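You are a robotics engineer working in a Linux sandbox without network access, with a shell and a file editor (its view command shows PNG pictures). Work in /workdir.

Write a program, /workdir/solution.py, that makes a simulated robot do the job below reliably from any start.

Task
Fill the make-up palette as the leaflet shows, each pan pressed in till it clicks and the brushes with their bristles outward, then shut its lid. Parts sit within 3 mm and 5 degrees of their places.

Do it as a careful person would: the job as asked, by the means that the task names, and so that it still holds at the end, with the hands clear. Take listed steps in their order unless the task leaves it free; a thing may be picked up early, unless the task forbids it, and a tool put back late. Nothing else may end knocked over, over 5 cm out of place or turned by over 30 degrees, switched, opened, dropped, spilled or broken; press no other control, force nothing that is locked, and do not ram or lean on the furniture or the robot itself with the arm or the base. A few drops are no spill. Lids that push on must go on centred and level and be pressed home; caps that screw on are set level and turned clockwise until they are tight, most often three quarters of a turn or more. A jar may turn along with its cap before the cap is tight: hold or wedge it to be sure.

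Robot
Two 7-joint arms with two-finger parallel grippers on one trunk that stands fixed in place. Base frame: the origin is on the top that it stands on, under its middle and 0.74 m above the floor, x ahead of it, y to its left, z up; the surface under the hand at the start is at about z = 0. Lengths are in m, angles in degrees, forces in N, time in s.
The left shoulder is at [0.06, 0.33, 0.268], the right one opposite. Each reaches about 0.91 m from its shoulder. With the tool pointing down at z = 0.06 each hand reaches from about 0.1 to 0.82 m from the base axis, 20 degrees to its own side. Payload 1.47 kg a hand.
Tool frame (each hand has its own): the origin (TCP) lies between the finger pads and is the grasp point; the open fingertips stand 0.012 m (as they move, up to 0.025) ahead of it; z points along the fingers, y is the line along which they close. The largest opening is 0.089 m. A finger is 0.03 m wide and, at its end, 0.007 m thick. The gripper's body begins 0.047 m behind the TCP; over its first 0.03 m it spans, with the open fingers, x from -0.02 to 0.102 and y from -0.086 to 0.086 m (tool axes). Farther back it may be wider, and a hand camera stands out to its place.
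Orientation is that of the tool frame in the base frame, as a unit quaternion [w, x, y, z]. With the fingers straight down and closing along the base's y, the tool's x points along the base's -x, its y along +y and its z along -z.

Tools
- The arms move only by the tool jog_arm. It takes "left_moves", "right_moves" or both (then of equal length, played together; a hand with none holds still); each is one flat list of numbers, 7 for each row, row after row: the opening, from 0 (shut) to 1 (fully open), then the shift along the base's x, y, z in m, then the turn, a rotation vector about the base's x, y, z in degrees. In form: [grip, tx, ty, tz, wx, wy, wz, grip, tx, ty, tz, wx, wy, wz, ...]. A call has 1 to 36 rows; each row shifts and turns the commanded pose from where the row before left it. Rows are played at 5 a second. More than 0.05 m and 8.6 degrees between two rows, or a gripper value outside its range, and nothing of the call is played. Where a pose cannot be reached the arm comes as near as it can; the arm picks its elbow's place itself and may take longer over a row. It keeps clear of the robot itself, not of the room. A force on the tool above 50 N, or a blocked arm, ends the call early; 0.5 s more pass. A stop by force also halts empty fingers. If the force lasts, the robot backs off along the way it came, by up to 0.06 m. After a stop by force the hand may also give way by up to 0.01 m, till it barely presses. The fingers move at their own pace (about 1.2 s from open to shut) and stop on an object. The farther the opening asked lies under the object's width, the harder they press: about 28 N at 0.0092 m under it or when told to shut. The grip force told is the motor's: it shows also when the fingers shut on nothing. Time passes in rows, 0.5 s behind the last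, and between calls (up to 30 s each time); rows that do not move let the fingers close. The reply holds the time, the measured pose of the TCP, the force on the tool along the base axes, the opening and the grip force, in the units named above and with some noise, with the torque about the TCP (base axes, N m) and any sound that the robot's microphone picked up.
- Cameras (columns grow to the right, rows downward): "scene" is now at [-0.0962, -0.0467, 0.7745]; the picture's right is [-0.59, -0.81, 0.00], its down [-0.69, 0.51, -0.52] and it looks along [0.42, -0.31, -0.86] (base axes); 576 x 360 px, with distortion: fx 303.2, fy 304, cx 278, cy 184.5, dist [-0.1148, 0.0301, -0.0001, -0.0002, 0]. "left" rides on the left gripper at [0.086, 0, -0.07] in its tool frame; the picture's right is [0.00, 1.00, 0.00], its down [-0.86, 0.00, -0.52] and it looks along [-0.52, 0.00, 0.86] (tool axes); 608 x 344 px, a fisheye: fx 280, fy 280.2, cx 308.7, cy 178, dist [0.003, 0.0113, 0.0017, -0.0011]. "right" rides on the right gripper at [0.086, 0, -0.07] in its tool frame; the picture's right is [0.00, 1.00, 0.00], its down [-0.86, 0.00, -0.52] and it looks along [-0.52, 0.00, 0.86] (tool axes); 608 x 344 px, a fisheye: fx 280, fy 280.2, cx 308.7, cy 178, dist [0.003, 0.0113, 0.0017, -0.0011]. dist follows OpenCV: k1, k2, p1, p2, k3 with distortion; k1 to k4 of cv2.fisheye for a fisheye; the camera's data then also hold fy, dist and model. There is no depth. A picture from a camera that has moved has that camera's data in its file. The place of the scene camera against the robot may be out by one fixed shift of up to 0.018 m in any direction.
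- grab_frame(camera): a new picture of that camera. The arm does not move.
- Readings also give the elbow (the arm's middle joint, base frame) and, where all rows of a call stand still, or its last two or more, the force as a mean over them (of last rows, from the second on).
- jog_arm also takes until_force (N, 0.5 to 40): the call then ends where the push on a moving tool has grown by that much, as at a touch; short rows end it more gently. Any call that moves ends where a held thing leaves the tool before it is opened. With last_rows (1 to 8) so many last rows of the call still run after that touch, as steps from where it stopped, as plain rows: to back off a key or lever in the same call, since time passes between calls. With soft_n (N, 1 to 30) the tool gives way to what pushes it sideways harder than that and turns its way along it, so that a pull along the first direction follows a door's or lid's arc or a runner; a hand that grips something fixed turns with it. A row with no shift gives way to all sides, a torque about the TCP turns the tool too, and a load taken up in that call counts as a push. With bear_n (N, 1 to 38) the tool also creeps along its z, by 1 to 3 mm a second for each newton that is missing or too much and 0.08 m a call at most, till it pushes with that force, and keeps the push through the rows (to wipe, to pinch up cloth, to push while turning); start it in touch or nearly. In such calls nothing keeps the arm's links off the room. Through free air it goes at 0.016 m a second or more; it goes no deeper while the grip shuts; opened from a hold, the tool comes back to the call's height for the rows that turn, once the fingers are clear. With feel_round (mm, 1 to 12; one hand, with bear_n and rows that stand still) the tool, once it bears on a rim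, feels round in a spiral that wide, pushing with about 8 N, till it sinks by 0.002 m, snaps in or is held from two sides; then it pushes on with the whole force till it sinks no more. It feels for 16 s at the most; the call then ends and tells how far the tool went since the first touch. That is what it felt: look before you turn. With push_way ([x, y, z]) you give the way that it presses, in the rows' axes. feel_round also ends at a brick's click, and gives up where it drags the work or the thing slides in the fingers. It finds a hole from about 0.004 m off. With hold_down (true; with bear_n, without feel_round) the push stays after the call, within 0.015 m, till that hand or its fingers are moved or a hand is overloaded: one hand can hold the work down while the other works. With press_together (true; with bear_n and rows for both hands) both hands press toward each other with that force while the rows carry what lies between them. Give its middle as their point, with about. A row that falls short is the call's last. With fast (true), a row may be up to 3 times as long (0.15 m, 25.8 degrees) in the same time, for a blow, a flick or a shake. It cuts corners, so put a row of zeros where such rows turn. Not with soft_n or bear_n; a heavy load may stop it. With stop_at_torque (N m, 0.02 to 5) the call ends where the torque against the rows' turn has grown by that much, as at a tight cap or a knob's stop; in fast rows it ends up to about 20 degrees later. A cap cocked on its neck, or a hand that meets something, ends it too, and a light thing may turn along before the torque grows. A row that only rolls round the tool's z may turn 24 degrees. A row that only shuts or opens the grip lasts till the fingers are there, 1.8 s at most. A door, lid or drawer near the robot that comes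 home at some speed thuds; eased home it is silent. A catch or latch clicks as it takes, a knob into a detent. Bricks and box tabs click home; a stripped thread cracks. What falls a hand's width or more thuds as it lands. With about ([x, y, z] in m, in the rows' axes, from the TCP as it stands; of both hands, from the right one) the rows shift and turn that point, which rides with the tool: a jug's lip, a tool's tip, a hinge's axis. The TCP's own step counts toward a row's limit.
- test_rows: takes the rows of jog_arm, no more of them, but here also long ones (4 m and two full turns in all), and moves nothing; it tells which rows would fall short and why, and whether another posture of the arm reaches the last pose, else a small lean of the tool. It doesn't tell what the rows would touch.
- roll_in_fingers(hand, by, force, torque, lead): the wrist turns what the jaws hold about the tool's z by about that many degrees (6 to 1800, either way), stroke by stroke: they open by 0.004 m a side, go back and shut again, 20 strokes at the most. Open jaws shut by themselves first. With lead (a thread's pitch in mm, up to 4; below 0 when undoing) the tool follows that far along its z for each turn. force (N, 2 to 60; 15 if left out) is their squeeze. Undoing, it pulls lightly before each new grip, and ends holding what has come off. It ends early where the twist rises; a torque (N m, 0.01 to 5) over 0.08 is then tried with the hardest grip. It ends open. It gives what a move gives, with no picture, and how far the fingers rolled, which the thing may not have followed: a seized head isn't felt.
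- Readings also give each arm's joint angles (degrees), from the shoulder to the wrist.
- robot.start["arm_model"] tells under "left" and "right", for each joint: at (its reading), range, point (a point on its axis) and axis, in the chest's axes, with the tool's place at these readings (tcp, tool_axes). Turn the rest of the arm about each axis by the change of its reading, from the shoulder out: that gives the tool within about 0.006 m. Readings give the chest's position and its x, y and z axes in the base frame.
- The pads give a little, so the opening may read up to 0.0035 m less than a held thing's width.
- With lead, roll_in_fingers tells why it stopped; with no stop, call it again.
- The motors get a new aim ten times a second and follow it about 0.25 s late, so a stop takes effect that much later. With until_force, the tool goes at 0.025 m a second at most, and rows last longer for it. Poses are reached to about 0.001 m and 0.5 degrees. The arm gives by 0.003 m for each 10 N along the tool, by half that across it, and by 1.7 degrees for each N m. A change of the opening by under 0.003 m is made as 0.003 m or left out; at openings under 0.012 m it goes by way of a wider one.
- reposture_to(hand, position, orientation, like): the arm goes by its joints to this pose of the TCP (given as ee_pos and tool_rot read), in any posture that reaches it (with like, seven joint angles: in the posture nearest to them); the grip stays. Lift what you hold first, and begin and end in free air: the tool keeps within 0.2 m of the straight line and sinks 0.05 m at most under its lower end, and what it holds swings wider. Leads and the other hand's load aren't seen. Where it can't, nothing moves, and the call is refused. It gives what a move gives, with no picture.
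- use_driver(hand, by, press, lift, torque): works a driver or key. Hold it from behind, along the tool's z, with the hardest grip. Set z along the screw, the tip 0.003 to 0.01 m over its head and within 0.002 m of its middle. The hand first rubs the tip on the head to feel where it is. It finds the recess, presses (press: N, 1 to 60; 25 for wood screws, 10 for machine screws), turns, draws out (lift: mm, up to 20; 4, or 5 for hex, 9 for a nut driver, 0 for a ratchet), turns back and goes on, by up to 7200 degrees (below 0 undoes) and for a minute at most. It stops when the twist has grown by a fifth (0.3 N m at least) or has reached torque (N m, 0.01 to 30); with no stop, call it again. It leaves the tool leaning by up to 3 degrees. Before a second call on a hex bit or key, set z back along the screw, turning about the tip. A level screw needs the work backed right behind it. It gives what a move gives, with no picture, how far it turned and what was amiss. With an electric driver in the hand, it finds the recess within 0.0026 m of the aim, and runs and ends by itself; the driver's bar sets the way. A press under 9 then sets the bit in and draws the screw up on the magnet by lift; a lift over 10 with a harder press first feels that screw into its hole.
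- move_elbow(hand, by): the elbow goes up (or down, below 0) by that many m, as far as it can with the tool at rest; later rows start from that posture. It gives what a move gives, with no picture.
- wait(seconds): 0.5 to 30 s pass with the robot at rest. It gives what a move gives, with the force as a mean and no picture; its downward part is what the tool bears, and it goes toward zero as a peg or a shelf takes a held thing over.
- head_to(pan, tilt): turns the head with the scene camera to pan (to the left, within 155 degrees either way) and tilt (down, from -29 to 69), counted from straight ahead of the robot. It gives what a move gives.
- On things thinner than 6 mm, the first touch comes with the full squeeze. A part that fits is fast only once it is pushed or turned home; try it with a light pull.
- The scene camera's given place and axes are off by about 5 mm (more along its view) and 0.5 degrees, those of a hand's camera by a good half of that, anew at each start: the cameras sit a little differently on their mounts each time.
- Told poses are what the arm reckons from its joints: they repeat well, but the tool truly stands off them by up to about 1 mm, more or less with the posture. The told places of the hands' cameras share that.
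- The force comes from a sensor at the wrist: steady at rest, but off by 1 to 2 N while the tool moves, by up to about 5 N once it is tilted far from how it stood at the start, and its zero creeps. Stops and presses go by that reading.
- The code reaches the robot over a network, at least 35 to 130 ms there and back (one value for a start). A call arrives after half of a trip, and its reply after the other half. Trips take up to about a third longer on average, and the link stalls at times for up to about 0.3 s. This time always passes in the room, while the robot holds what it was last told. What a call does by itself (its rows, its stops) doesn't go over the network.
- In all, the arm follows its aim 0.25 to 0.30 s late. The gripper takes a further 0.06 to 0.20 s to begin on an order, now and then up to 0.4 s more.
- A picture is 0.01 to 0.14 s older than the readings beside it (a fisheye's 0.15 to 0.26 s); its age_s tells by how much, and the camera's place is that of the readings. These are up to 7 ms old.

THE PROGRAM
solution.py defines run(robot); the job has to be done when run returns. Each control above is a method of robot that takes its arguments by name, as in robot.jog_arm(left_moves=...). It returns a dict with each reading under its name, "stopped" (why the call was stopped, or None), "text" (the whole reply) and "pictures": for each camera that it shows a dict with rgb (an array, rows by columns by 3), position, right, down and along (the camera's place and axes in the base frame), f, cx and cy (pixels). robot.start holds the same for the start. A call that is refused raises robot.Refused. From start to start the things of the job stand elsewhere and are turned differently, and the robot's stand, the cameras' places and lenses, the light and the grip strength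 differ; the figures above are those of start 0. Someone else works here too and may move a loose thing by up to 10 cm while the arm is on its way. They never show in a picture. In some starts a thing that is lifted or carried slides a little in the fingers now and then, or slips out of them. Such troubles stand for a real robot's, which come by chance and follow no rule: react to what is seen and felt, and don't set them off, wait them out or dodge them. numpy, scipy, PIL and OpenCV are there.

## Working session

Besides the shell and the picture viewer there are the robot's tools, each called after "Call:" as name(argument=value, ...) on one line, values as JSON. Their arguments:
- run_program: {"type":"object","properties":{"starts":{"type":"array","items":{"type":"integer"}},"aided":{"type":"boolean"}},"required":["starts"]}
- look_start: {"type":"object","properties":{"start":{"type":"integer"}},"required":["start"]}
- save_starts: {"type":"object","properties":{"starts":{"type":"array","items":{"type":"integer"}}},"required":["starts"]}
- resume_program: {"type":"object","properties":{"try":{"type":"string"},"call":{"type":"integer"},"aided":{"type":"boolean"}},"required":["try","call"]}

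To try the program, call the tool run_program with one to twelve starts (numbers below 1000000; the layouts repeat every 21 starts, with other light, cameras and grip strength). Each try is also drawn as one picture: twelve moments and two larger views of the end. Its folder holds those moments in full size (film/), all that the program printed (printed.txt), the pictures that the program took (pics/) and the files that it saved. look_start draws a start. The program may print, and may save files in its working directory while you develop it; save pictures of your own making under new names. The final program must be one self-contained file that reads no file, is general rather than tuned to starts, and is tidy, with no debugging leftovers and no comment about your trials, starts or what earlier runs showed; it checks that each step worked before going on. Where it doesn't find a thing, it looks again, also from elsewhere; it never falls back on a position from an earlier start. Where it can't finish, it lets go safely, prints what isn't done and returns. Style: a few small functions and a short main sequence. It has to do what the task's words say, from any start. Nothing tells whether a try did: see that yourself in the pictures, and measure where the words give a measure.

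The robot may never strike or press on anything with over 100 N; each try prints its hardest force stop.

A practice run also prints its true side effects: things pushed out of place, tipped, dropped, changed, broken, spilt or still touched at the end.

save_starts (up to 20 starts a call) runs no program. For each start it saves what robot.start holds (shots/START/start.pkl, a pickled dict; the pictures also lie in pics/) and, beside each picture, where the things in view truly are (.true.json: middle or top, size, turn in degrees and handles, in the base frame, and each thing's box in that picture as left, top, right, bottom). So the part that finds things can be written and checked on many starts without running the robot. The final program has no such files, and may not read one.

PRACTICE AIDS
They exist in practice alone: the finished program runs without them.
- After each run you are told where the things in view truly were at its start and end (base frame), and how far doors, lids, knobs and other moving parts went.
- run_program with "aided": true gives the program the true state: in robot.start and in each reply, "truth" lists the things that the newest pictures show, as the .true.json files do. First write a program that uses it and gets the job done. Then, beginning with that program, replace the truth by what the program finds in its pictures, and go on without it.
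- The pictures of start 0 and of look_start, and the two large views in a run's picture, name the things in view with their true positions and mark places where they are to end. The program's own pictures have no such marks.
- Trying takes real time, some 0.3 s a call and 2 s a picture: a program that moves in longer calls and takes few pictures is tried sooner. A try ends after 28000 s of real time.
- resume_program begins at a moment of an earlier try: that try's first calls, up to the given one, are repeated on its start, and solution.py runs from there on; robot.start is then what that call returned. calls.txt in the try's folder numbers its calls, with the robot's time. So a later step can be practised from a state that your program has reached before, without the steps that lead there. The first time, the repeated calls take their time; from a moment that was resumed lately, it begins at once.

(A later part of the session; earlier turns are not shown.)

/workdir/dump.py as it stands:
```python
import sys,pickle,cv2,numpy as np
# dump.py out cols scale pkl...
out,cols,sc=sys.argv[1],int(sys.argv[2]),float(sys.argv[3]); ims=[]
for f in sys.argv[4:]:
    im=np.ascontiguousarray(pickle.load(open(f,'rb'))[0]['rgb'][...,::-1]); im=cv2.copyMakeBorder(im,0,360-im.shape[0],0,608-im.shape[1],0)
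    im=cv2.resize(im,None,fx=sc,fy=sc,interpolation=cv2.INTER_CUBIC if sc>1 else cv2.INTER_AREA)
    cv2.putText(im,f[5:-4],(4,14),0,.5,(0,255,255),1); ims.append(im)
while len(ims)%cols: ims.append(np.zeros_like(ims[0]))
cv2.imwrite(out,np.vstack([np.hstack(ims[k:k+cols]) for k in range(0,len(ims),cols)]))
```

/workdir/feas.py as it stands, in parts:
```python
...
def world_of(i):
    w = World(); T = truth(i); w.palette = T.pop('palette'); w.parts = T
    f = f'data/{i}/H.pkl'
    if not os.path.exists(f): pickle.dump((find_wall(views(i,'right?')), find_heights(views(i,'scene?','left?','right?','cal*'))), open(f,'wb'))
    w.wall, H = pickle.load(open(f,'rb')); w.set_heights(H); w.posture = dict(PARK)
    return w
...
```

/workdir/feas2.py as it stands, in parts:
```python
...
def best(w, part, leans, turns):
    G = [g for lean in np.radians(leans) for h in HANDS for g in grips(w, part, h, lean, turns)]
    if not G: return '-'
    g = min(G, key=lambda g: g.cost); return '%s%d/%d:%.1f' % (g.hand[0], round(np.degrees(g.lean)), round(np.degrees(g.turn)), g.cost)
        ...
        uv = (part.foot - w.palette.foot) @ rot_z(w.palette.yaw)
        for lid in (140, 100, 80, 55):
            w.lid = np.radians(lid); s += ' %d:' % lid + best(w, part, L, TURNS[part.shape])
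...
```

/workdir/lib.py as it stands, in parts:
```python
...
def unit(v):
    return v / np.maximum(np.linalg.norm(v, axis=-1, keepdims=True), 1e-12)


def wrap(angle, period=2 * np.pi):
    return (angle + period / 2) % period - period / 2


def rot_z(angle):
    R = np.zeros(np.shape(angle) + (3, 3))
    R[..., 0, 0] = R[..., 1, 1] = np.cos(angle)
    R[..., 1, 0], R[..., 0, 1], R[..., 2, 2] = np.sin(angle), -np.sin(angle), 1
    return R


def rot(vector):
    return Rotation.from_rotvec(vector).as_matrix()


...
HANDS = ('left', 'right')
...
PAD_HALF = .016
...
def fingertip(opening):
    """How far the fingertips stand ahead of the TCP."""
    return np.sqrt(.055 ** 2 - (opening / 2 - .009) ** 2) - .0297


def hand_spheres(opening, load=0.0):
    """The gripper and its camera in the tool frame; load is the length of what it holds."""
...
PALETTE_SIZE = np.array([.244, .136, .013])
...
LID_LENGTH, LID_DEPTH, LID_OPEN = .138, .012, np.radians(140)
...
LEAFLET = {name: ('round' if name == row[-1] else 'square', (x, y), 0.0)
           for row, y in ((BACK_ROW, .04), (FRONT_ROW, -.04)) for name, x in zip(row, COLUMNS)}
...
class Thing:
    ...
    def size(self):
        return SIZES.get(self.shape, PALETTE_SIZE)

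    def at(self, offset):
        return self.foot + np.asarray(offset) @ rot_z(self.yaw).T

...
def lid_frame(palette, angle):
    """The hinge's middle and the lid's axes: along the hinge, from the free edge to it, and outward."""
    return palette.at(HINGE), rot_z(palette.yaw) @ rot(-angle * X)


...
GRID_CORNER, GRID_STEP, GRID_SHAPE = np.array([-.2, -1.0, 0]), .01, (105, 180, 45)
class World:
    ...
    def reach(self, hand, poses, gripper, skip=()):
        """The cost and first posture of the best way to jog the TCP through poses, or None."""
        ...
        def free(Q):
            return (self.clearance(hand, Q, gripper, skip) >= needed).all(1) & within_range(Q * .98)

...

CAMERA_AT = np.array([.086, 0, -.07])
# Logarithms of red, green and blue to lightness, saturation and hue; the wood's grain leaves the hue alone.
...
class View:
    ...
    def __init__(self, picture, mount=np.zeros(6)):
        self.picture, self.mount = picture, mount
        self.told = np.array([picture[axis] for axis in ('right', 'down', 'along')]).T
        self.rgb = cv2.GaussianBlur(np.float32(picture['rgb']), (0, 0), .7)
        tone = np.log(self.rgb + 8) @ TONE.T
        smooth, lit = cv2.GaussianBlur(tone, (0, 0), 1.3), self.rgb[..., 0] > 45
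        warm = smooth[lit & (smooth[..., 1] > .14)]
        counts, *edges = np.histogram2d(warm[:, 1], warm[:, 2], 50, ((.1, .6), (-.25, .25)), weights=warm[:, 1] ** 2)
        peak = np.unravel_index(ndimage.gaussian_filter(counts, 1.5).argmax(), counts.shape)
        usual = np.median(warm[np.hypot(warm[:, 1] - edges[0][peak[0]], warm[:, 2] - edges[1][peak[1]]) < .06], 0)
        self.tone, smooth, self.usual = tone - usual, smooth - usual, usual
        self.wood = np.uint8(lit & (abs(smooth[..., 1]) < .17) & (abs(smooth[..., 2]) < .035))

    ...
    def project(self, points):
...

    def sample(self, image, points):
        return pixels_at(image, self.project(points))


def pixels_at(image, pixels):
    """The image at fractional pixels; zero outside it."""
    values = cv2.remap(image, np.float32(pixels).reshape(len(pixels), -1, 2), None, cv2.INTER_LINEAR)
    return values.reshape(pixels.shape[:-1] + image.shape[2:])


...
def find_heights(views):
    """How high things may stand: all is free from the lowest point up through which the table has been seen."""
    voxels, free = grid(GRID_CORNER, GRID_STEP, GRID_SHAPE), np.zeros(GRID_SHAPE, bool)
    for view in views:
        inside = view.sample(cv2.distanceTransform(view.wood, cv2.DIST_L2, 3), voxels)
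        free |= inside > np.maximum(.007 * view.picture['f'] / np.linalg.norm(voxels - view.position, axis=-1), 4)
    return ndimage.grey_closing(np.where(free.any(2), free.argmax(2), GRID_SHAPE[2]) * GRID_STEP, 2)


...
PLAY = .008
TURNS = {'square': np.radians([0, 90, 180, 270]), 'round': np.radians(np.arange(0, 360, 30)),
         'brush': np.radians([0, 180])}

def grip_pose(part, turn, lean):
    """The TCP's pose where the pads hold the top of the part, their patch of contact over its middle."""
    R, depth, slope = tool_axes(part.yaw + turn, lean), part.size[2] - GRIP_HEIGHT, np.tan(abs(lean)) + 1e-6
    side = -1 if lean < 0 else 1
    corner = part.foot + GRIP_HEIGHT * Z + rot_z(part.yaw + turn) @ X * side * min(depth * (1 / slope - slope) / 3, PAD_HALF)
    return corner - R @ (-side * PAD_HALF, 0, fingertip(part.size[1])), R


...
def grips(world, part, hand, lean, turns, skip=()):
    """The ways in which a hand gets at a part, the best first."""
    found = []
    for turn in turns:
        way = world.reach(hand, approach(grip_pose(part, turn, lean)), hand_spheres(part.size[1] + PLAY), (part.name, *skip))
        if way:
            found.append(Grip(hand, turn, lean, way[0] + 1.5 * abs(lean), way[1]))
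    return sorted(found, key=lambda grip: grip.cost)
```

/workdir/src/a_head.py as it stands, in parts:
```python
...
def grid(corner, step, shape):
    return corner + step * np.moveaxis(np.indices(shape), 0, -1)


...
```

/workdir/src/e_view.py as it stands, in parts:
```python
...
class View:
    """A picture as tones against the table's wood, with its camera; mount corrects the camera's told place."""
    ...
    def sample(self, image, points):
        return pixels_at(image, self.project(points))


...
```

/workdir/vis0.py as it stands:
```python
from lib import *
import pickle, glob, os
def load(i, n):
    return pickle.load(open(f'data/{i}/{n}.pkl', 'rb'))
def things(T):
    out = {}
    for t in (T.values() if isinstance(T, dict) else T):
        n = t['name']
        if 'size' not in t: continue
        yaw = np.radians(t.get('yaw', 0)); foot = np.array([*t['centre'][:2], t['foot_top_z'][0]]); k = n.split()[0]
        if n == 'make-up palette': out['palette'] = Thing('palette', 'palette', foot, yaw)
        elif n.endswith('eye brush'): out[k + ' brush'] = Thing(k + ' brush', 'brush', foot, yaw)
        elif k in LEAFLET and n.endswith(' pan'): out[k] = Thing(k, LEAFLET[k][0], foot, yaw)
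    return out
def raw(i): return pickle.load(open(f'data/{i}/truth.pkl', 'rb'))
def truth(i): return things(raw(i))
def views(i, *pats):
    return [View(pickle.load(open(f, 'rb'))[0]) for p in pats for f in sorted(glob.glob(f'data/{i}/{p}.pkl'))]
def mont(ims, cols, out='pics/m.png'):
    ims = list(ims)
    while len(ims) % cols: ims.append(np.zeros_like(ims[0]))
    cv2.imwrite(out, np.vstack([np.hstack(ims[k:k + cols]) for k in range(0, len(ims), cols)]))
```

```bash
cd /workdir && python3 - <<'EOF'
s=open('src/e_view.py').read()
s=s.replace('''    return ndimage.grey_closing(np.where(free.any(2), free.argmax(2), GRID_SHAPE[2]) * GRID_STEP, 2)
''','''    heights = ndimage.grey_closing(np.where(free.any(2), free.argmax(2), GRID_SHAPE[2]) * GRID_STEP, 2)
    leaflets = ndimage.binary_dilation(ndimage.binary_opening(heights > .3, np.ones((9, 15))), iterations=8)
    for row in range(1, len(heights)):
        slope = np.where(leaflets[row] & (heights[row - 1] < .3), LEAFLET_SLOPE * GRID_STEP, np.inf)
        heights[row] = np.minimum(heights[row], heights[row - 1] + slope)
    return heights
''')
s=s.replace("CAMERA_AT =","LEAFLET_SLOPE = 3.0\nCAMERA_AT =")
open('src/e_view.py','w').write(s)
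s=open('src/g_plan.py').read()
s=s.replace('''def grip_pose(''','''def span(part, turn):
    """The part's width between fingers that are turned so against it."""
    return part.size[1] if part.shape == 'round' else abs(part.size[:2] * (np.sin(turn), np.cos(turn))).sum()


def grip_pose(''').replace("fingertip(part.size[1])","fingertip(span(part, turn))").replace("hand_spheres(part.size[1] + PLAY)","hand_spheres(span(part, turn) + PLAY)")
s+='''

def pinch_pose(palette, angle, side, slant, flip):
    """The TCP's pose where a corner of the pads holds a side wall of the lid, coming from its inside."""
    hinge, axes = lid_frame(palette, angle)
    R = axes @ rot(slant * -X) @ np.array([[0, -1, 0], [0, 0, 1], [-1, 0, 0]]).T.T
    R = axes @ np.array([[0, -1, 0], [np.sin(slant), 0, np.cos(slant)], [-np.cos(slant), 0, np.sin(slant)]])
    corner = hinge + axes @ (side * .121, .025 - LID_LENGTH, .007)
    return corner - R @ (-PAD_HALF, 0, fingertip(.003)), R @ rot_z(flip)
'''
open('src/g_plan.py','w').write(s)
EOF
cat src/[a-z]_*.py > lib.py; rm data/*/H.pkl
python3 - <<'EOF'
s=open('/workdir/feas2.py').read()
a=s.index("        for lid in"); b=s.index("        print(")
s=s[:a]+'''        for lid in (140, 100, 85, 70, 55):
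            w.lid = np.radians(lid); r = best(w, part, L, TURNS['brush'] if part.shape == 'brush' else np.radians(np.arange(0, 360, 15))); s += ' %d:' % lid + r
            if r != '-' and float(r.split(':')[1]) < 2: break
'''+s[b:]
open('/workdir/feas2.py','w').write(s)
EOF
cat > feas3.py <<'EOF'
from feas import *
for i in map(int, sys.argv[1:]):
    w = world_of(i); s = ''
    for a, b in ((140, 100), (140, 85), (140, 70), (140, 55), (100, 70), (100, 55)):
        res = []
        for h, side, slant, flip in itertools.product(HANDS, (-1, 1), (25, 40, 55), (0, 180)):
            poses = [pinch_pose(w.palette, np.radians(t), side, np.radians(slant), np.radians(flip)) for t in np.linspace(a, b, int((a - b) / 7) + 1)]
            r = w.reach(h, poses, hand_spheres(.02), ['lid'])
            if r: res.append((r[0], h[0], side, slant, flip))
        s += ' %d-%d:' % (a, b) + ('%d(%.1f %s%+d %d %d)' % (len(res), *min(res)) if res else '-')
    print(i, s, flush=True)
EOF
export OMP_NUM_THREADS=1; ((python3 feas2.py 0 1 2 3 4 5 6 7 8;  python3 feas3.py 0 1 2 3 4 5 6 7 8 9) > f1.txt & (python3 feas2.py 9 10 11 12 13 14 15 16 17 18 19; python3 feas3.py 10 11 12 13 14 15 16 17 18 19) > f2.txt; wait); cat f1.txt f2.txt
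```

```text
0 plum [0.28 0.05] uv [-0.31  0.04] wall 0.732  140:l-30/300:2.1 100:l-30/300:2.1 85:l-30/300:2.1 70:l-30/300:2.1 55:l-30/300:2.1
1 frost [ 0.04 -0.24] uv [ 0.24 -0.17] wall 0.240  140:r-30/255:5.1 100:r-30/255:5.1 85:r-30/255:5.1 70:r-30/255:5.1 55:r-30/255:5.1
1 moss [ 0.39 -0.24] uv [0.13 0.16] wall 0.243  140:r45/330:2.9 100:l0/15:0.7
3 petal [ 0.32 -0.5 ] uv [0.34 0.08] wall 0.032  140:l55/285:3.2 100:- 85:- 70:r65/270:3.8 55:r55/285:3.5
4 petal [ 0.42 -0.43] uv [0.07 0.16] wall 0.348  140:- 100:r-30/0:2.0 85:r0/195:0.7
4 pink brush [ 0.42 -0.27] uv [-0.09  0.17] wall 0.507  140:r65/180:3.2 100:r0/0:0.5
5 champagne [ 0.26 -0.75] uv [0.3  0.07] wall 0.035  140:r55/225:3.0 100:r55/225:3.0 85:r65/240:3.5 70:r65/240:3.5 55:-
6 white brush [ 0.4  -0.38] uv [0.08 0.12] wall 0.299  140:- 100:- 85:r45/180:2.1 70:r0/0:0.8
7 pink brush [0.38 0.19] uv [-0.25  0.13] wall 0.672  140:r0/180:0.8
8 champagne [ 0.38 -0.2 ] uv [0.06 0.17] wall 0.333  140:- 100:r0/90:0.9
8 copper [ 0.14 -0.41] uv [ 0.26 -0.08] wall 0.123  140:r55/195:2.9 100:r55/195:2.9 85:r55/195:2.9 70:r55/195:2.9 55:r55/195:2.9
8 frost [ 0.33 -0.28] uv [0.14 0.11] wall 0.251  140:- 100:r-30/15:1.3
8 moss [ 0.13 -0.48] uv [ 0.33 -0.09] wall 0.049  140:r65/45:3.8 100:r65/45:3.8 85:r65/45:3.8 70:r65/45:3.8 55:r65/45:3.8
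8 pink brush [ 0.32 -0.05] uv [-0.09  0.12] wall 0.481  140:- 100:- 85:- 70:r0/0:0.6
0  140-100:9(0.9 l-1 40 0) 140-85:4(1.3 l-1 25 0) 140-70:- 140-55:- 100-70:2(5.5 r-1 25 0) 100-55:-
1  140-100:10(1.4 r+1 25 180) 140-85:6(1.7 r-1 55 0) 140-70:7(1.8 r-1 55 0) 140-55:- 100-70:23(1.0 r-1 25 0) 100-55:12(1.0 r-1 40 0)
2  140-100:17(0.7 l-1 25 0) 140-85:12(0.9 l-1 25 0) 140-70:8(1.0 l-1 25 0) 140-55:- 100-70:8(1.0 l-1 25 0) 100-55:-
3  140-100:4(1.1 r-1 55 0) 140-85:4(1.3 r-1 55 0) 140-70:2(2.0 r-1 40 0) 140-55:- 100-70:8(1.0 r-1 25 180) 100-55:-
4  140-100:9(1.2 r+1 25 0) 140-85:4(2.2 r+1 25 0) 140-70:3(4.2 r+1 40 0) 140-55:- 100-70:6(2.9 r+1 25 0) 100-55:2(5.1 r+1 40 0)
5  140-100:8(0.6 r+1 25 180) 140-85:4(1.5 r+1 25 180) 140-70:5(5.6 r+1 25 180) 140-55:- 100-70:6(2.7 r+1 25 0) 100-55:2(4.9 r+1 40 0)
6  140-100:8(0.9 l-1 40 0) 140-85:3(1.4 l-1 40 0) 140-70:- 140-55:- 100-70:4(5.2 r-1 25 0) 100-55:-
7  140-100:12(0.8 l+1 40 0) 140-85:4(1.3 l-1 55 0) 140-70:1(2.0 l-1 40 0) 140-55:- 100-70:10(1.0 l-1 25 0) 100-55:4(2.0 l-1 25 0)
8  140-100:16(0.7 r-1 25 0) 140-85:12(0.8 r-1 25 0) 140-70:2(1.7 r-1 25 180) 140-55:- 100-70:2(1.2 r-1 25 180) 100-55:-
9  140-100:10(0.5 r-1 25 0) 140-85:8(0.7 r-1 55 0) 140-70:10(0.6 r-1 25 0) 140-55:4(0.7 r-1 25 0) 100-70:22(0.6 r-1 25 0) 100-55:13(0.7 r-1 25 0)
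9 champagne [ 0.26 -0.55] uv [0.04 0.35] wall 0.031  140:- 100:- 85:r55/30:5.0 70:r55/30:5.0 55:r65/15:3.9
9 petal [ 0.43 -0.32] uv [-0.11  0.11] wall 0.257  140:- 100:- 85:r-30/285:1.9
9 frost [ 0.35 -0.39] uv [-0.04  0.19] wall 0.186  140:- 100:r0/240:0.6
9 lagoon [ 0.18 -0.32] uv [0.13 0.13] wall 0.262  140:- 100:r-30/315:4.4 85:r45/165:2.9 70:r-30/0:1.9
9 white brush [ 0.14 -0.4 ] uv [0.17 0.21] wall 0.180  140:- 100:r55/0:2.9 85:r55/0:2.9 70:r55/0:2.9 55:r55/0:2.9
10 petal [ 0.36 -0.27] uv [0.11 0.12] wall 0.270  140:- 100:- 85:l15/135:1.6
11 gilt [ 0.33 -0.05] uv [0.06 0.13] wall 0.539  140:- 100:r-30/30:1.3
11 cocoa [ 0.19 -0.05] uv [-0.07  0.15] wall 0.534  140:- 100:r-15/75:1.2
11 navy [ 0.12 -0.03] uv [-0.14  0.19] wall 0.558  140:r45/240:2.7 100:r0/105:1.4
14 lagoon [ 0.41 -0.24] uv [0.11 0.13] wall 0.292  140:- 100:r-30/270:2.2 85:r0/195:0.9
14 pink brush [0.4 0. ] uv [-0.13  0.11] wall 0.537  140:- 100:- 85:- 70:r-30/0:1.6
15 gilt [ 0.43 -0.01] uv [-0.11  0.12] wall 0.467  140:- 100:- 85:r-30/75:1.2
16 moss [ 0.24 -0.5 ] uv [-0.01  0.16] wall 0.285  140:r65/300:3.5 100:r-15/210:0.9
16 lagoon [ 0.41 -0.56] uv [-0.2   0.16] wall 0.224  140:r0/135:1.0
17 frost [ 0.36 -0.5 ] uv [0.11 0.14] wall 0.279  140:- 100:r-30/150:1.2
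10  140-100:11(0.9 r-1 40 0) 140-85:10(1.1 r-1 40 0) 140-70:6(1.4 r-1 25 0) 140-55:- 100-70:8(1.1 r-1 25 180) 100-55:-
11  140-100:12(0.6 r+1 25 180) 140-85:6(0.7 r+1 25 0) 140-70:4(1.0 r+1 40 180) 140-55:2(1.4 r+1 25 0) 100-70:4(1.0 r+1 40 180) 100-55:2(1.4 r+1 25 0)
12  140-100:7(0.9 r-1 40 0) 140-85:6(1.2 r-1 40 0) 140-70:3(1.3 r-1 40 0) 140-55:1(2.1 r-1 25 0) 100-70:8(1.1 r-1 25 0) 100-55:4(1.9 r-1 25 0)
13  140-100:11(0.6 r-1 25 0) 140-85:11(0.9 r-1 25 0) 140-70:10(1.0 l-1 25 0) 140-55:1(1.1 l-1 25 0) 100-70:12(1.0 l-1 25 0) 100-55:4(1.1 l-1 25 0)
14  140-100:4(1.6 r-1 55 0) 140-85:2(1.8 r-1 55 0) 140-70:- 140-55:- 100-70:8(1.1 r-1 25 180) 100-55:2(2.1 r-1 25 0)
15  140-100:14(1.0 l-1 40 0) 140-85:9(1.1 l-1 40 0) 140-70:7(1.0 r-1 40 0) 140-55:4(1.6 r-1 40 0) 100-70:13(1.0 r-1 40 0) 100-55:9(1.1 r-1 25 0)
16  140-100:6(0.5 r-1 25 0) 140-85:6(0.6 r-1 25 0) 140-70:6(1.0 r-1 40 0) 140-55:2(1.1 r-1 25 0) 100-70:6(1.0 r-1 40 0) 100-55:2(1.1 r-1 25 0)
17  140-100:8(1.0 r+1 25 0) 140-85:6(2.3 r+1 25 0) 140-70:2(3.9 r+1 40 180) 140-55:1(4.5 r+1 25 180) 100-70:6(3.1 r+1 55 180) 100-55:4(4.0 r+1 25 0)
18  140-100:12(0.8 r-1 25 0) 140-85:8(1.1 r-1 25 0) 140-70:6(1.2 l-1 40 0) 140-55:2(1.8 r-1 25 0) 100-70:8(1.1 l-1 40 0) 100-55:4(1.5 l-1 25 0)
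19  140-100:4(1.5 r-1 55 0) 140-85:1(1.7 r-1 55 0) 140-70:- 140-55:- 100-70:4(1.1 r-1 25 180) 100-55:2(1.6 r-1 25 0)
```

```bash
cd /workdir
cat > t4.py <<'EOF'
from vis0 import *
rows={n:[] for n in LEAFLET}
for i in range(20):
    for f in sorted(glob.glob(f'data/{i}/part_*.pkl')):
        p,r,t=pickle.load(open(f,'rb')); n=f[:-4].split('_')[-1]; n=n+' brush' if n in('pink','white') else n
        T=things(t)
        if n not in T: continue
        v=View(p); th=T[n]
        g=grid(np.array([-.03,-.03,0]),.0005,(120,120,1))[:,:,0]
        if th.shape=='brush': g=g*2
        im=v.sample(p['rgb'],th.at(g[...,[1,0,2]]+th.size[2]*Z*(.7 if th.shape=='brush' else 1)))[...,::-1].copy(); cv2.putText(im,str(i),(2,12),0,.4,(255,255,255)); rows[n].append(im)
ims=[]
for n in rows: ims+= (rows[n]+[np.zeros((120,120,3),np.uint8)]*7)[:7]
mont(ims,14)
EOF
python3 t4.py
```

```text
(no output)
```

View /workdir/pics/m.png

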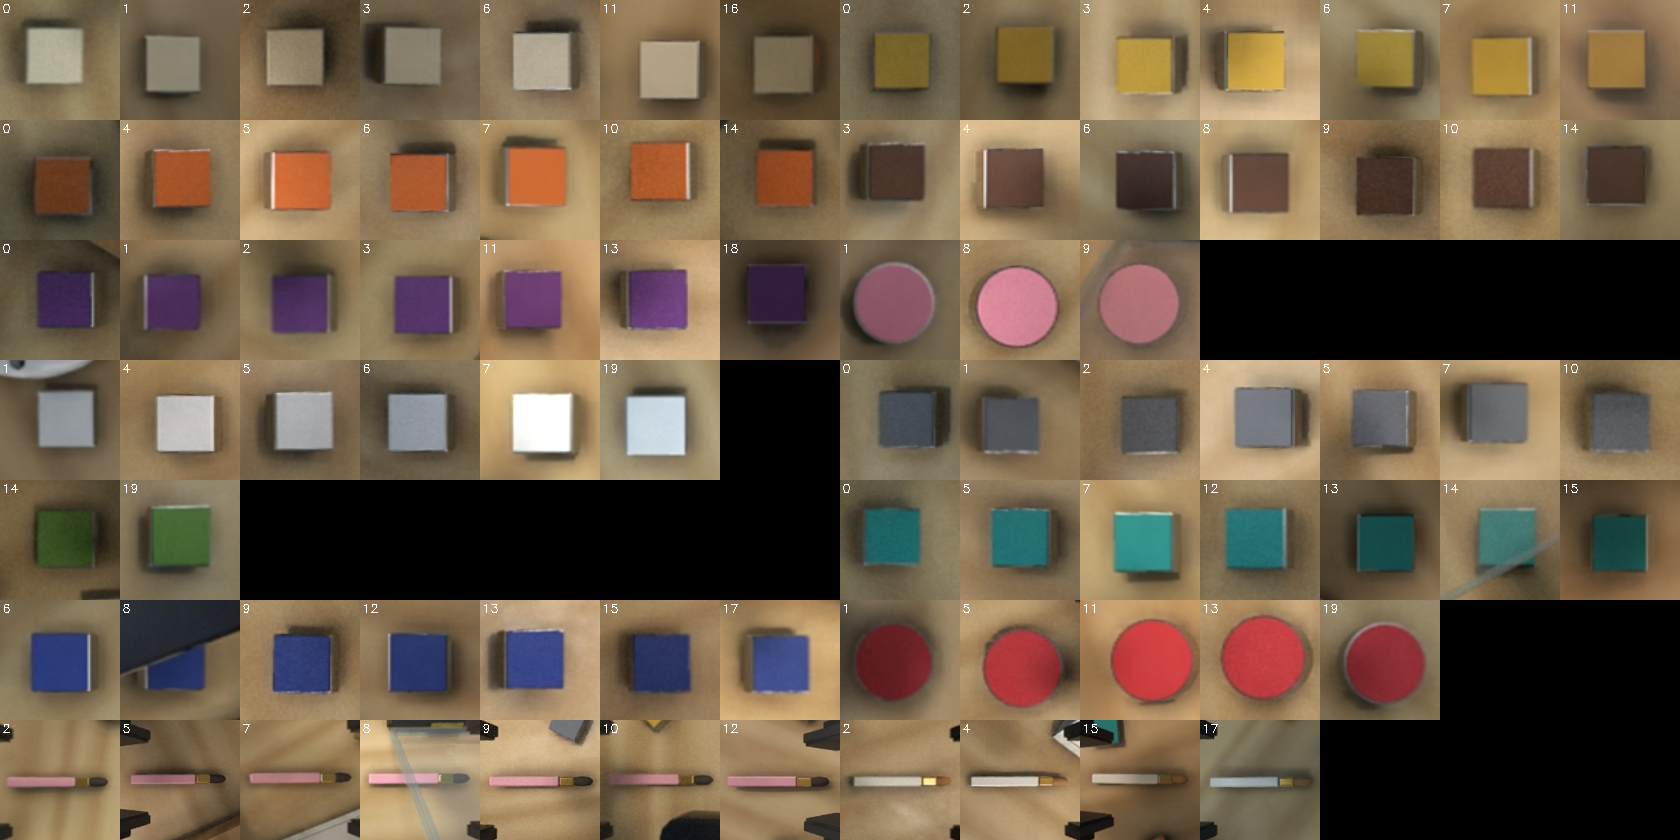

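```bash
cd /workdir && ls runs/009_start1/*.pkl | tr '\n' ' '; cat > t4.py <<'EOF'
from vis0 import *
ims=[]
for i,n in [(0,'cal_right0'),(2,'cal_left1'),(9,'cal_right2'),(14,'cal_right3'),(7,'cal_left0'),(17,'cal_right1')]:
    p,r,t=load(i,n); v=View(p); th=truth(i)['palette']
    g=grid(np.array([-.09,-.14,0]),.00045,(400,622,1))[::-1,:,0]
    im=v.sample(p['rgb'],th.at(g[...,[1,0,2]]+.013*Z))[...,::-1]; im=np.uint8(255*(im/255.)**.6); ims.append(im)
mont(ims,3)
EOF
python3 t4.py; python3 dump.py pics/m2.png 3 1 $(ls runs/009_start1/*.pkl | head -6)
```

```text
runs/009_start1/gilt_1.pkl runs/009_start1/gilt_2.pkl runs/009_start1/gilt_3.pkl runs/009_start1/gilt_4.pkl runs/009_start1/gilt_5.pkl runs/009_start1/gilt_6.pkl runs/009_start1/pink_1.pkl runs/009_start1/pink_2.pkl runs/009_start1/pink_3.pkl runs/009_start1/pink_4.pkl runs/009_start1/pink_5.pkl runs/009_start1/pink_6.pkl runs/009_start1/slate_1.pkl runs/009_start1/slate_2.pkl runs/009_start1/slate_3.pkl runs/009_start1/slate_4.pkl runs/009_start1/slate_5.pkl runs/009_start1/slate_6.pkl 
```

View /workdir/pics/m.png

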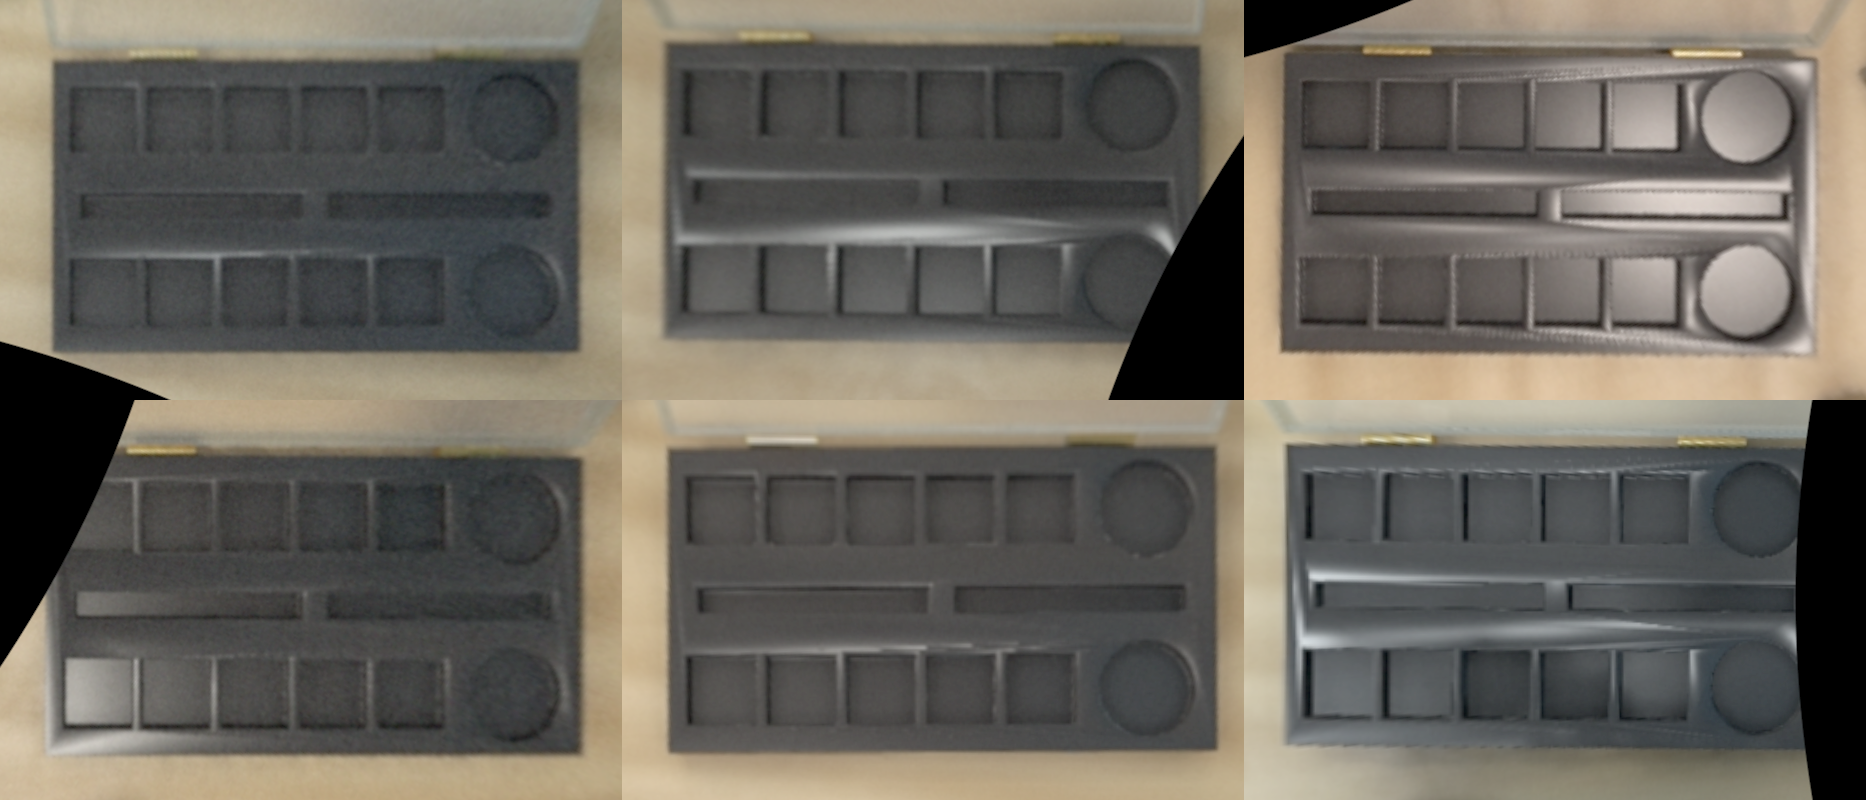

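View /workdir/pics/m2.png

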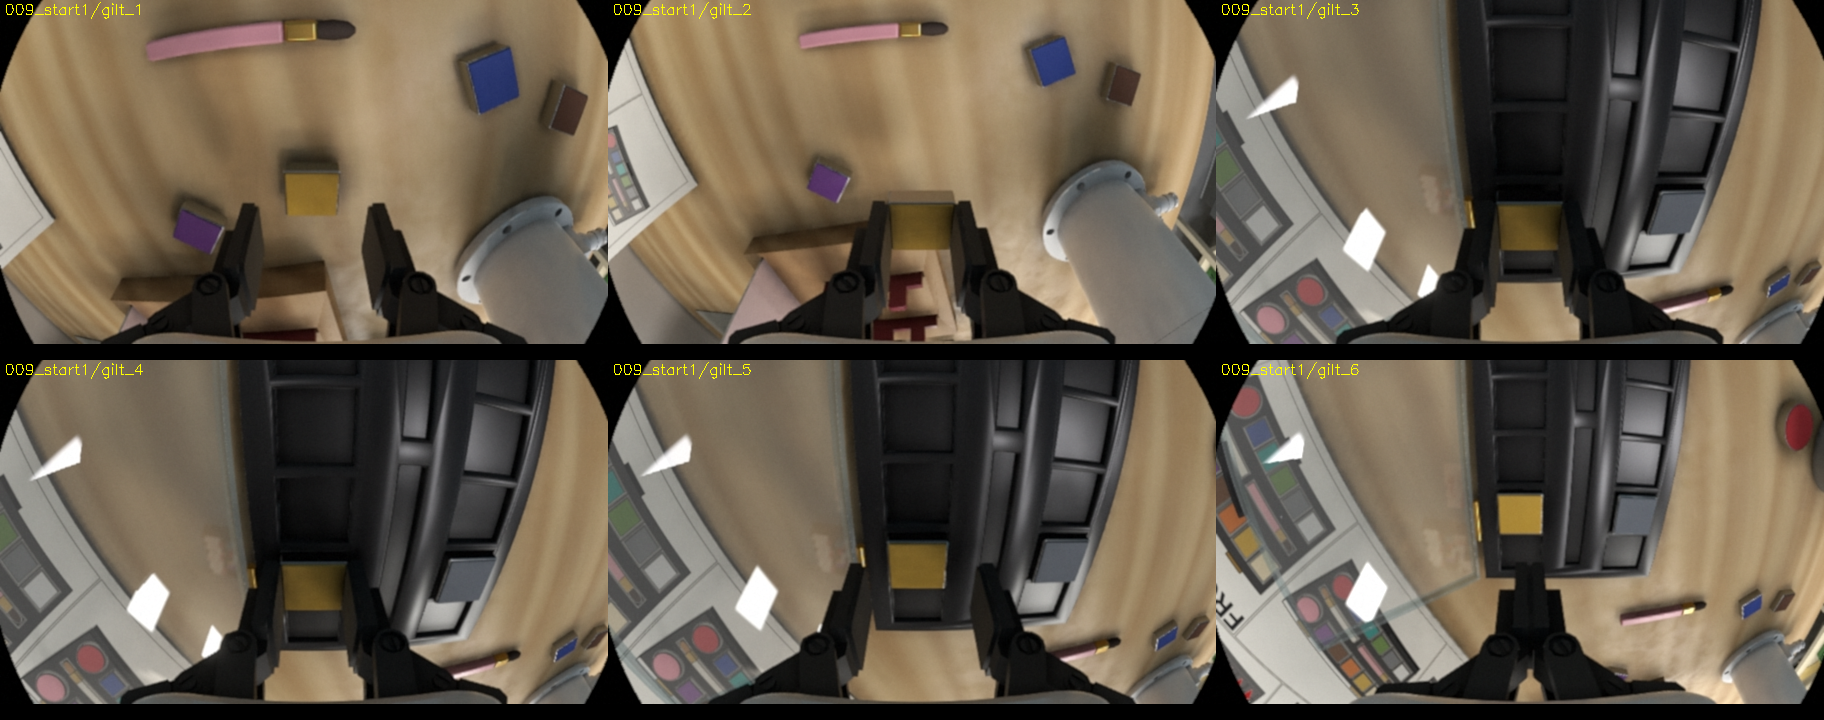

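```bash
cd /workdir && cat > src/f_find.py <<'EOF'


# ---------------------------------------------------------------- finding the palette

MOUNT_DOUBT = np.array([.003, .003, .005, .006, .006, .006])


def rectangle(half, spacing):
    """Points along a rectangle's sides and the outward direction at each."""
    points, outward = [], []
    for way, side in itertools.product((0, 1), (-1, 1)):
        length = half[1 - way] - spacing
        for along in np.linspace(-length, length, int(2 * length / spacing) + 1):
            outward.append(side * (X, Y)[way])
            points.append(outward[-1] * half[way] + along * (Y, X)[way])
    return np.array(points), np.array(outward)


def seek_edges(view, inside, points, outward, reach):
    """Where the image inside falls most steeply across an outline: pixels, their normals and the fall."""
    pixels = view.project(points)
    normals = unit(view.project(points + 1e-3 * np.cross(Z, outward)) - pixels) @ [[0, 1], [-1, 0]]
    steps = np.arange(-reach - 1, reach + 1.1, .25)
    profile = pixels_at(inside, pixels[:, None] + steps[:, None] * normals[:, None])
    fall = profile[:, :-8] - profile[:, 8:]
    return pixels + steps[4 + fall.argmax(1), None] * normals, normals, fall.max(1)


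def palette_edges(view, palette, reach):
    """Points of the palette's outline, in its frame, and where the view shows them against the wood."""
    points, outward = rectangle(PALETTE_SIZE / 2, .004)
    side_seen = (((view.position - palette.foot) @ rot_z(palette.yaw) - points) * outward).sum(1) > 0
    points[~side_seen, 2] = PALETTE_SIZE[2]
    cool = view.rgb @ np.float32(MIX) / view.level
    pixels, normals, fall = seek_edges(view, cool, palette.at(points), outward @ rot_z(palette.yaw).T, reach)
    good = (fall > .02) & (pixels_at(view.wood, (pixels + 4 * normals)[:, None])[:, 0] > 0)
    good &= (pixels_at(view.wood, (pixels - 4 * normals)[:, None])[:, 0] == 0) & view.covers(pixels - 4 * normals)
    return points[good], pixels[good], normals[good]
MIX = (-1, 0, .5)

def fit_palette(views, palette, reaches=(12, 6, 3, 2), calibrate=False):
    """The palette's pose that suits its outline in the views, and the points that agree.
    With calibrate, the views, all of one camera, also get that camera's true mount."""
    def misfit(values):
        moved = replace(palette, foot=np.r_[values[:2], 0], yaw=values[2])
        errors = [values[3:] / MOUNT_DOUBT * .7] if calibrate else []
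        for view, (points, pixels, normals) in zip(views, edges):
            if calibrate:
                view.mount = values[3:]
            errors.append(((view.project(moved.at(points)) - pixels) * normals).sum(1))
        return np.concatenate(errors)

    values = np.r_[palette.foot[:2], palette.yaw, views[0].mount if calibrate else []]
    for reach in reaches:
        edges = [palette_edges(view, palette, reach) for view in views]
        values = least_squares(misfit, values, loss='cauchy', f_scale=reach / 4, x_scale=.01).x
        palette = replace(palette, foot=np.r_[values[:2], 0], yaw=values[2])
    return palette, misfit(values)
EOF
python3 - <<'EOF'
s=open('/workdir/src/e_view.py').read()
s=s.replace("        self.wood = np.uint8(","        self.level = float(np.exp(usual[0]))\n        self.wood = np.uint8(")
s=s.replace("    def sample(self",'''    def covers(self, pixels):
        return ((pixels > 1) & (pixels < np.array(self.wood.shape[::-1]) - 2)).all(-1)

    def sample(self''')
open('/workdir/src/e_view.py','w').write(s)
EOF
cat src/[a-z]_*.py > lib.py; cat > t5.py <<'EOF'
from vis0 import *
import lib, sys, time
np.set_printoptions(suppress=True,linewidth=200,precision=1)
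if len(sys.argv)>1: lib.MIX=eval(sys.argv[1])
E=[];S=[]
for i in range(20):
    T=truth(i)['palette']; s=''
    for h in HANDS:
        V=views(i,f'cal_{h}?',f'{h}?'); nc=len(V)-len(glob.glob(f'data/{i}/{h}?.pkl'))
        if nc<2: continue
        P,e=fit_palette(V,T,(12,8,4,2,2),True)
        d=lambda a,b: np.r_[(a.foot-b.foot)[:2]*1e3,np.degrees(wrap(a.yaw-b.yaw))*10]
        one=np.array([d(fit_palette([v],P,(4,2))[0],P) for v in V[:nc]])
        E.append(d(P,T)); S.append(one)
        s+=f' {h[0]} {d(P,T)} m{V[0].mount[:3]*1e3}{np.degrees(V[0].mount[3:])} n{len(e)} {np.median(abs(e)):.2f} one{abs(one).max(0)}'
    if len(sys.argv)<2: print(i,s)
print('vs truth',np.mean(E,0),np.std(E,0),'single',np.round(np.std(np.vstack(S),0)*10))
EOF
python3 t5.py
```

```text
0  l [ 0.1 -0.9 -0.1] m[-0.3  1.9 -6. ][-0.2 -0.  -0.3] n885 0.25 one[0.3 0.3 1.7] r [ 0.1 -1.2 -1.5] m[ 0.7  2.3 -5.7][-0.1  0.1  0.4] n1103 0.27 one[0.5 0.4 0.8]
1  l [-0.8 -0.4  2.6] m[-2.1  1.4 -9.3][-0.5  0.  -0.1] n907 0.27 one[0.2 0.6 1.3] r [-0.9  0.   3.2] m[ 0.7 -3.2 -7. ][-0.1  0.2 -0.2] n875 0.24 one[0.3 0.6 1.5]
2  l [ 0.3  0.6 -1.7] m[ 0.9 -2.2 -4.3][-0.2  0.2 -0. ] n914 0.26 one[0.1 0.6 1.9] r [ 0.9 -0.1 -1.3] m[-1.  -2.1 -3.6][-0.  -0.1 -0.4] n983 0.27 one[0.3 0.2 1. ]
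3  l [0.8 0.6 1. ] m[ 2.6 -2.7 -5.1][-0.7  0.1 -0.3] n953 0.26 one[0.2 0.8 1. ] r [ 2.  -0.1 -0.5] m[ 0.6  0.5 -0.5][-0.5 -0.1  0. ] n1111 0.26 one[0.2 0.6 0.8]
4  l [-0.8  1.  -4.7] m[1.3 0.5 4.3][-0.3 -0.2 -0.1] n764 0.29 one[1.3 0.3 1.2] r [-1.9  0.5 -1.3] m[ 0.   0.5 -2.5][-0.1  0.1 -0.3] n1052 0.26 one[0.2 0.6 2.3]
5  r [-0.3 -0.3 -0.5] m[-1.5 -0.2 -1. ][ 0.3  0.3 -0. ] n1091 0.26 one[0.7 0.7 1.7]
6  l [-0.7 -2.3 -4.7] m[-0.3 -1.6  0. ][-0.4 -0.1 -0.1] n897 0.26 one[0.1 0.4 2. ] r [ 0.2 -1.2 -3.9] m[-0.2 -1.3 -1.8][-0.2  0.2  0.1] n1096 0.25 one[0.3 0.6 1. ]
7  l [ 1.  -0.4  5.7] m[ 1.7 -1.8  2.1][-0.4  0.4 -0.5] n913 0.40 one[0.4 0.4 3. ] r [ 1.1 -0.4  1.8] m[1.3 0.6 2.6][ 0.  -0.2  0.1] n831 0.25 one[0.1 0.3 1.3]
8  l [0.3 1.4 2.9] m[-0.2 -1.6  1.8][-0.3  0.4 -0.4] n927 0.26 one[0.4 0.8 2.4] r [ 0.5 -0.1 -2.7] m[ 0.2  1.4 -2.2][ 0.2 -0.3 -0. ] n1132 0.25 one[0.3 0.6 1.8]
9  l [ 0.7 -0.4 -0.6] m[2.1 2.  2. ][ 0.1 -0.2  0.2] n895 0.24 one[0.4 0.2 1.7] r [ 0.8  1.2 -1.4] m[-0.4  0.6 -3.3][ 0.2  0.6 -0.2] n974 0.28 one[0.4 0.4 0.6]
10  l [-0.8 -0.5  1.9] m[-1.4 -2.1  2.5][-0.4  0.1  0. ] n942 0.26 one[0.5 0.4 3.6] r [-0.7 -0.5  0.5] m[-4.1 -2.  -1.9][-0.1 -0.2 -0.1] n1152 0.26 one[0.3 0.6 1.6]
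11  l [-0.2 -0.4 -1.5] m[0.1 3.3 1.1][-0.1  0.1 -0.5] n932 0.26 one[0.3 0.5 1.5] r [-0.   0.  -4.2] m[ 3.9 -0.2  2.7][-0.5  0.1 -0.1] n1172 0.26 one[0.1 0.4 1.1]
12  l [0.7 0.6 5.9] m[-2.5  2.3  0.2][ 0.   0.6 -0.7] n951 0.25 one[0.2 0.4 3. ] r [1.1 0.9 0.9] m[-0.8 -3.3  4.6][-0.3  0.1  0.2] n1122 0.44 one[0.3 0.5 0.8]
13  l [ 0.2  0.4 -0.2] m[-3.   0.9  3. ][ 0.   0.7 -0.3] n929 0.25 one[0.1 0.3 1.8] r [ 0.3 -0.1 -4.5] m[-1.1 -0.4 -7.1][ 0.1 -0.3 -0.2] n1174 0.27 one[0.4 0.6 2.9]
14  l [-0.6  0.1 -3.2] m[2. 2. 1.][-0.   0.1 -0.4] n982 0.26 one[0.1 0.2 1.2] r [-0.2 -0.6 -2.6] m[ 0.8 -4.4 -3. ][-0.6  0.2  0.1] n860 0.26 one[0.2 0.2 0.6]
15  l [ 0.5 -0.3  7.1] m[1.3 1.2 0.5][ 0.   0.1 -0.5] n919 0.25 one[0.2 0.3 0.8] r [-0.9  0.4  1.3] m[-1.6  1.8 -8.5][0.1 0.3 0. ] n845 0.26 one[0.3 0.4 1.6]
16  l [ 1.3 -0.9 -1.1] m[ 1.9  0.7 -4. ][-0.2 -0.1 -0.3] n849 0.26 one[0.4 0.2 1.5] r [-0.5 -1.   0.2] m[ 0.4  1.4 -2.2][ 0.   0.4 -0.3] n789 0.25 one[0.1 0.1 1. ]
17  r [ 0.7  0.8 -0.7] m[-1.1  0.6 -0. ][ 0.   0.4 -0.2] n983 0.26 one[0.1 0.4 0.9]
18  l [1.9 0.4 3.5] m[-0.5  0.1  0.6][-0.4  0.4 -0.4] n921 0.26 one[0.3 0.8 2.7] r [ 1.7  0.9 -3. ] m[ 2.3  0.4 -0.7][-0.3 -0.  -0.1] n1045 0.44 one[0.3 0.4 1.2]
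19  l [-0.3 -1.9 -0.9] m[-1.2 -0.4 -6. ][ 0.2  0.3 -0. ] n1043 0.25 one[0.4 0.7 2.5] r [-1.1 -1.4 -3.9] m[-2.1  0.8  4.4][ 0.1 -0.1  0.1] n1125 0.25 one[0.2 0.3 0.5]
vs truth [ 0.2 -0.1 -0.3] [0.9 0.8 2.9] single [ 2.  3. 11.]
```

```bash
cd /workdir && python3 - <<'EOF'
s=open('/workdir/src/f_find.py').read()
s=s.replace('''    return pixels + steps[4 + fall.argmax(1), None] * normals, normals, fall.max(1)
''','''    peak = np.maximum(fall - .6 * fall.max(1, keepdims=True), 0) + 1e-9
    peak *= abs(np.arange(fall.shape[1]) - fall.argmax(1)[:, None]) < 7
    return pixels + (peak @ steps[4:-4] / peak.sum(1))[:, None] * normals, normals, fall.max(1)
''')
open('/workdir/src/f_find.py','w').write(s)
EOF
cat src/[a-z]_*.py > lib.py; cat > t6.py <<'EOF'
from vis0 import *
import lib, sys, time
np.set_printoptions(suppress=True,linewidth=200,precision=2)
if len(sys.argv)>1: lib.MIX=eval(sys.argv[1])
R=[];M=[];res={}
for i in range(20):
    T=truth(i)['palette']
    for h in HANDS:
        V=views(i,f'cal_{h}?',f'{h}?')
        if len(V)<5: continue
        P,e=fit_palette(V,T,(12,8,4,2),True); ed=[palette_edges(v,P,3) for v in V]
        def f(x):
            m=replace(P,foot=np.r_[x[:2],0],yaw=x[2]); out=[x[3:9]/MOUNT_DOUBT*.7, x[9:12]*100]
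            for v,(p,px,n) in zip(V,ed):
                v.mount=x[3:9]; q=p*(1+x[9:12]/PALETTE_SIZE)
                out.append(((v.project(m.at(q))-px)*n).sum(1)+x[12]*100)
            return np.concatenate(out)
        r=least_squares(f,np.r_[P.foot[:2],P.yaw,V[0].mount,0,0,0,0],loss='cauchy',f_scale=.5,x_scale=.01)
        R.append(np.r_[r.x[9:12]*1e3,r.x[12]*100,np.median(abs(r.fun)),np.median(abs(e))]); M.append(np.r_[r.x[3:6]*1e3,np.degrees(r.x[6:9])])
print(np.mean(R,0),np.std(R,0)); print(np.mean(M,0),np.std(M,0))
EOF
python3 t6.py & python3 t6.py "(-1,0,0)"; wait;  python3 t6.py "(-1,-1,1)"
```

```text
[ 1.12  0.63 -1.96 -0.26  0.22  0.26] [2.56 1.66 2.79 0.39 0.06 0.06]
[ 0.05 -1.09  0.15 -0.19  0.13 -0.18] [1.77 2.59 4.73 0.25 0.26 0.26]
[ 1.02  0.48 -2.23 -0.29  0.21  0.25] [2.59 1.69 2.96 0.4  0.05 0.05]
[ 0.12 -1.37  0.51 -0.21  0.11 -0.18] [1.76 2.57 4.73 0.25 0.26 0.28]
[ 1.06  0.54 -2.25 -0.27  0.21  0.26] [2.53 1.65 2.81 0.39 0.06 0.06]
[ 0.08 -1.35  0.47 -0.21  0.12 -0.18] [1.76 2.54 4.7  0.25 0.26 0.27]
```

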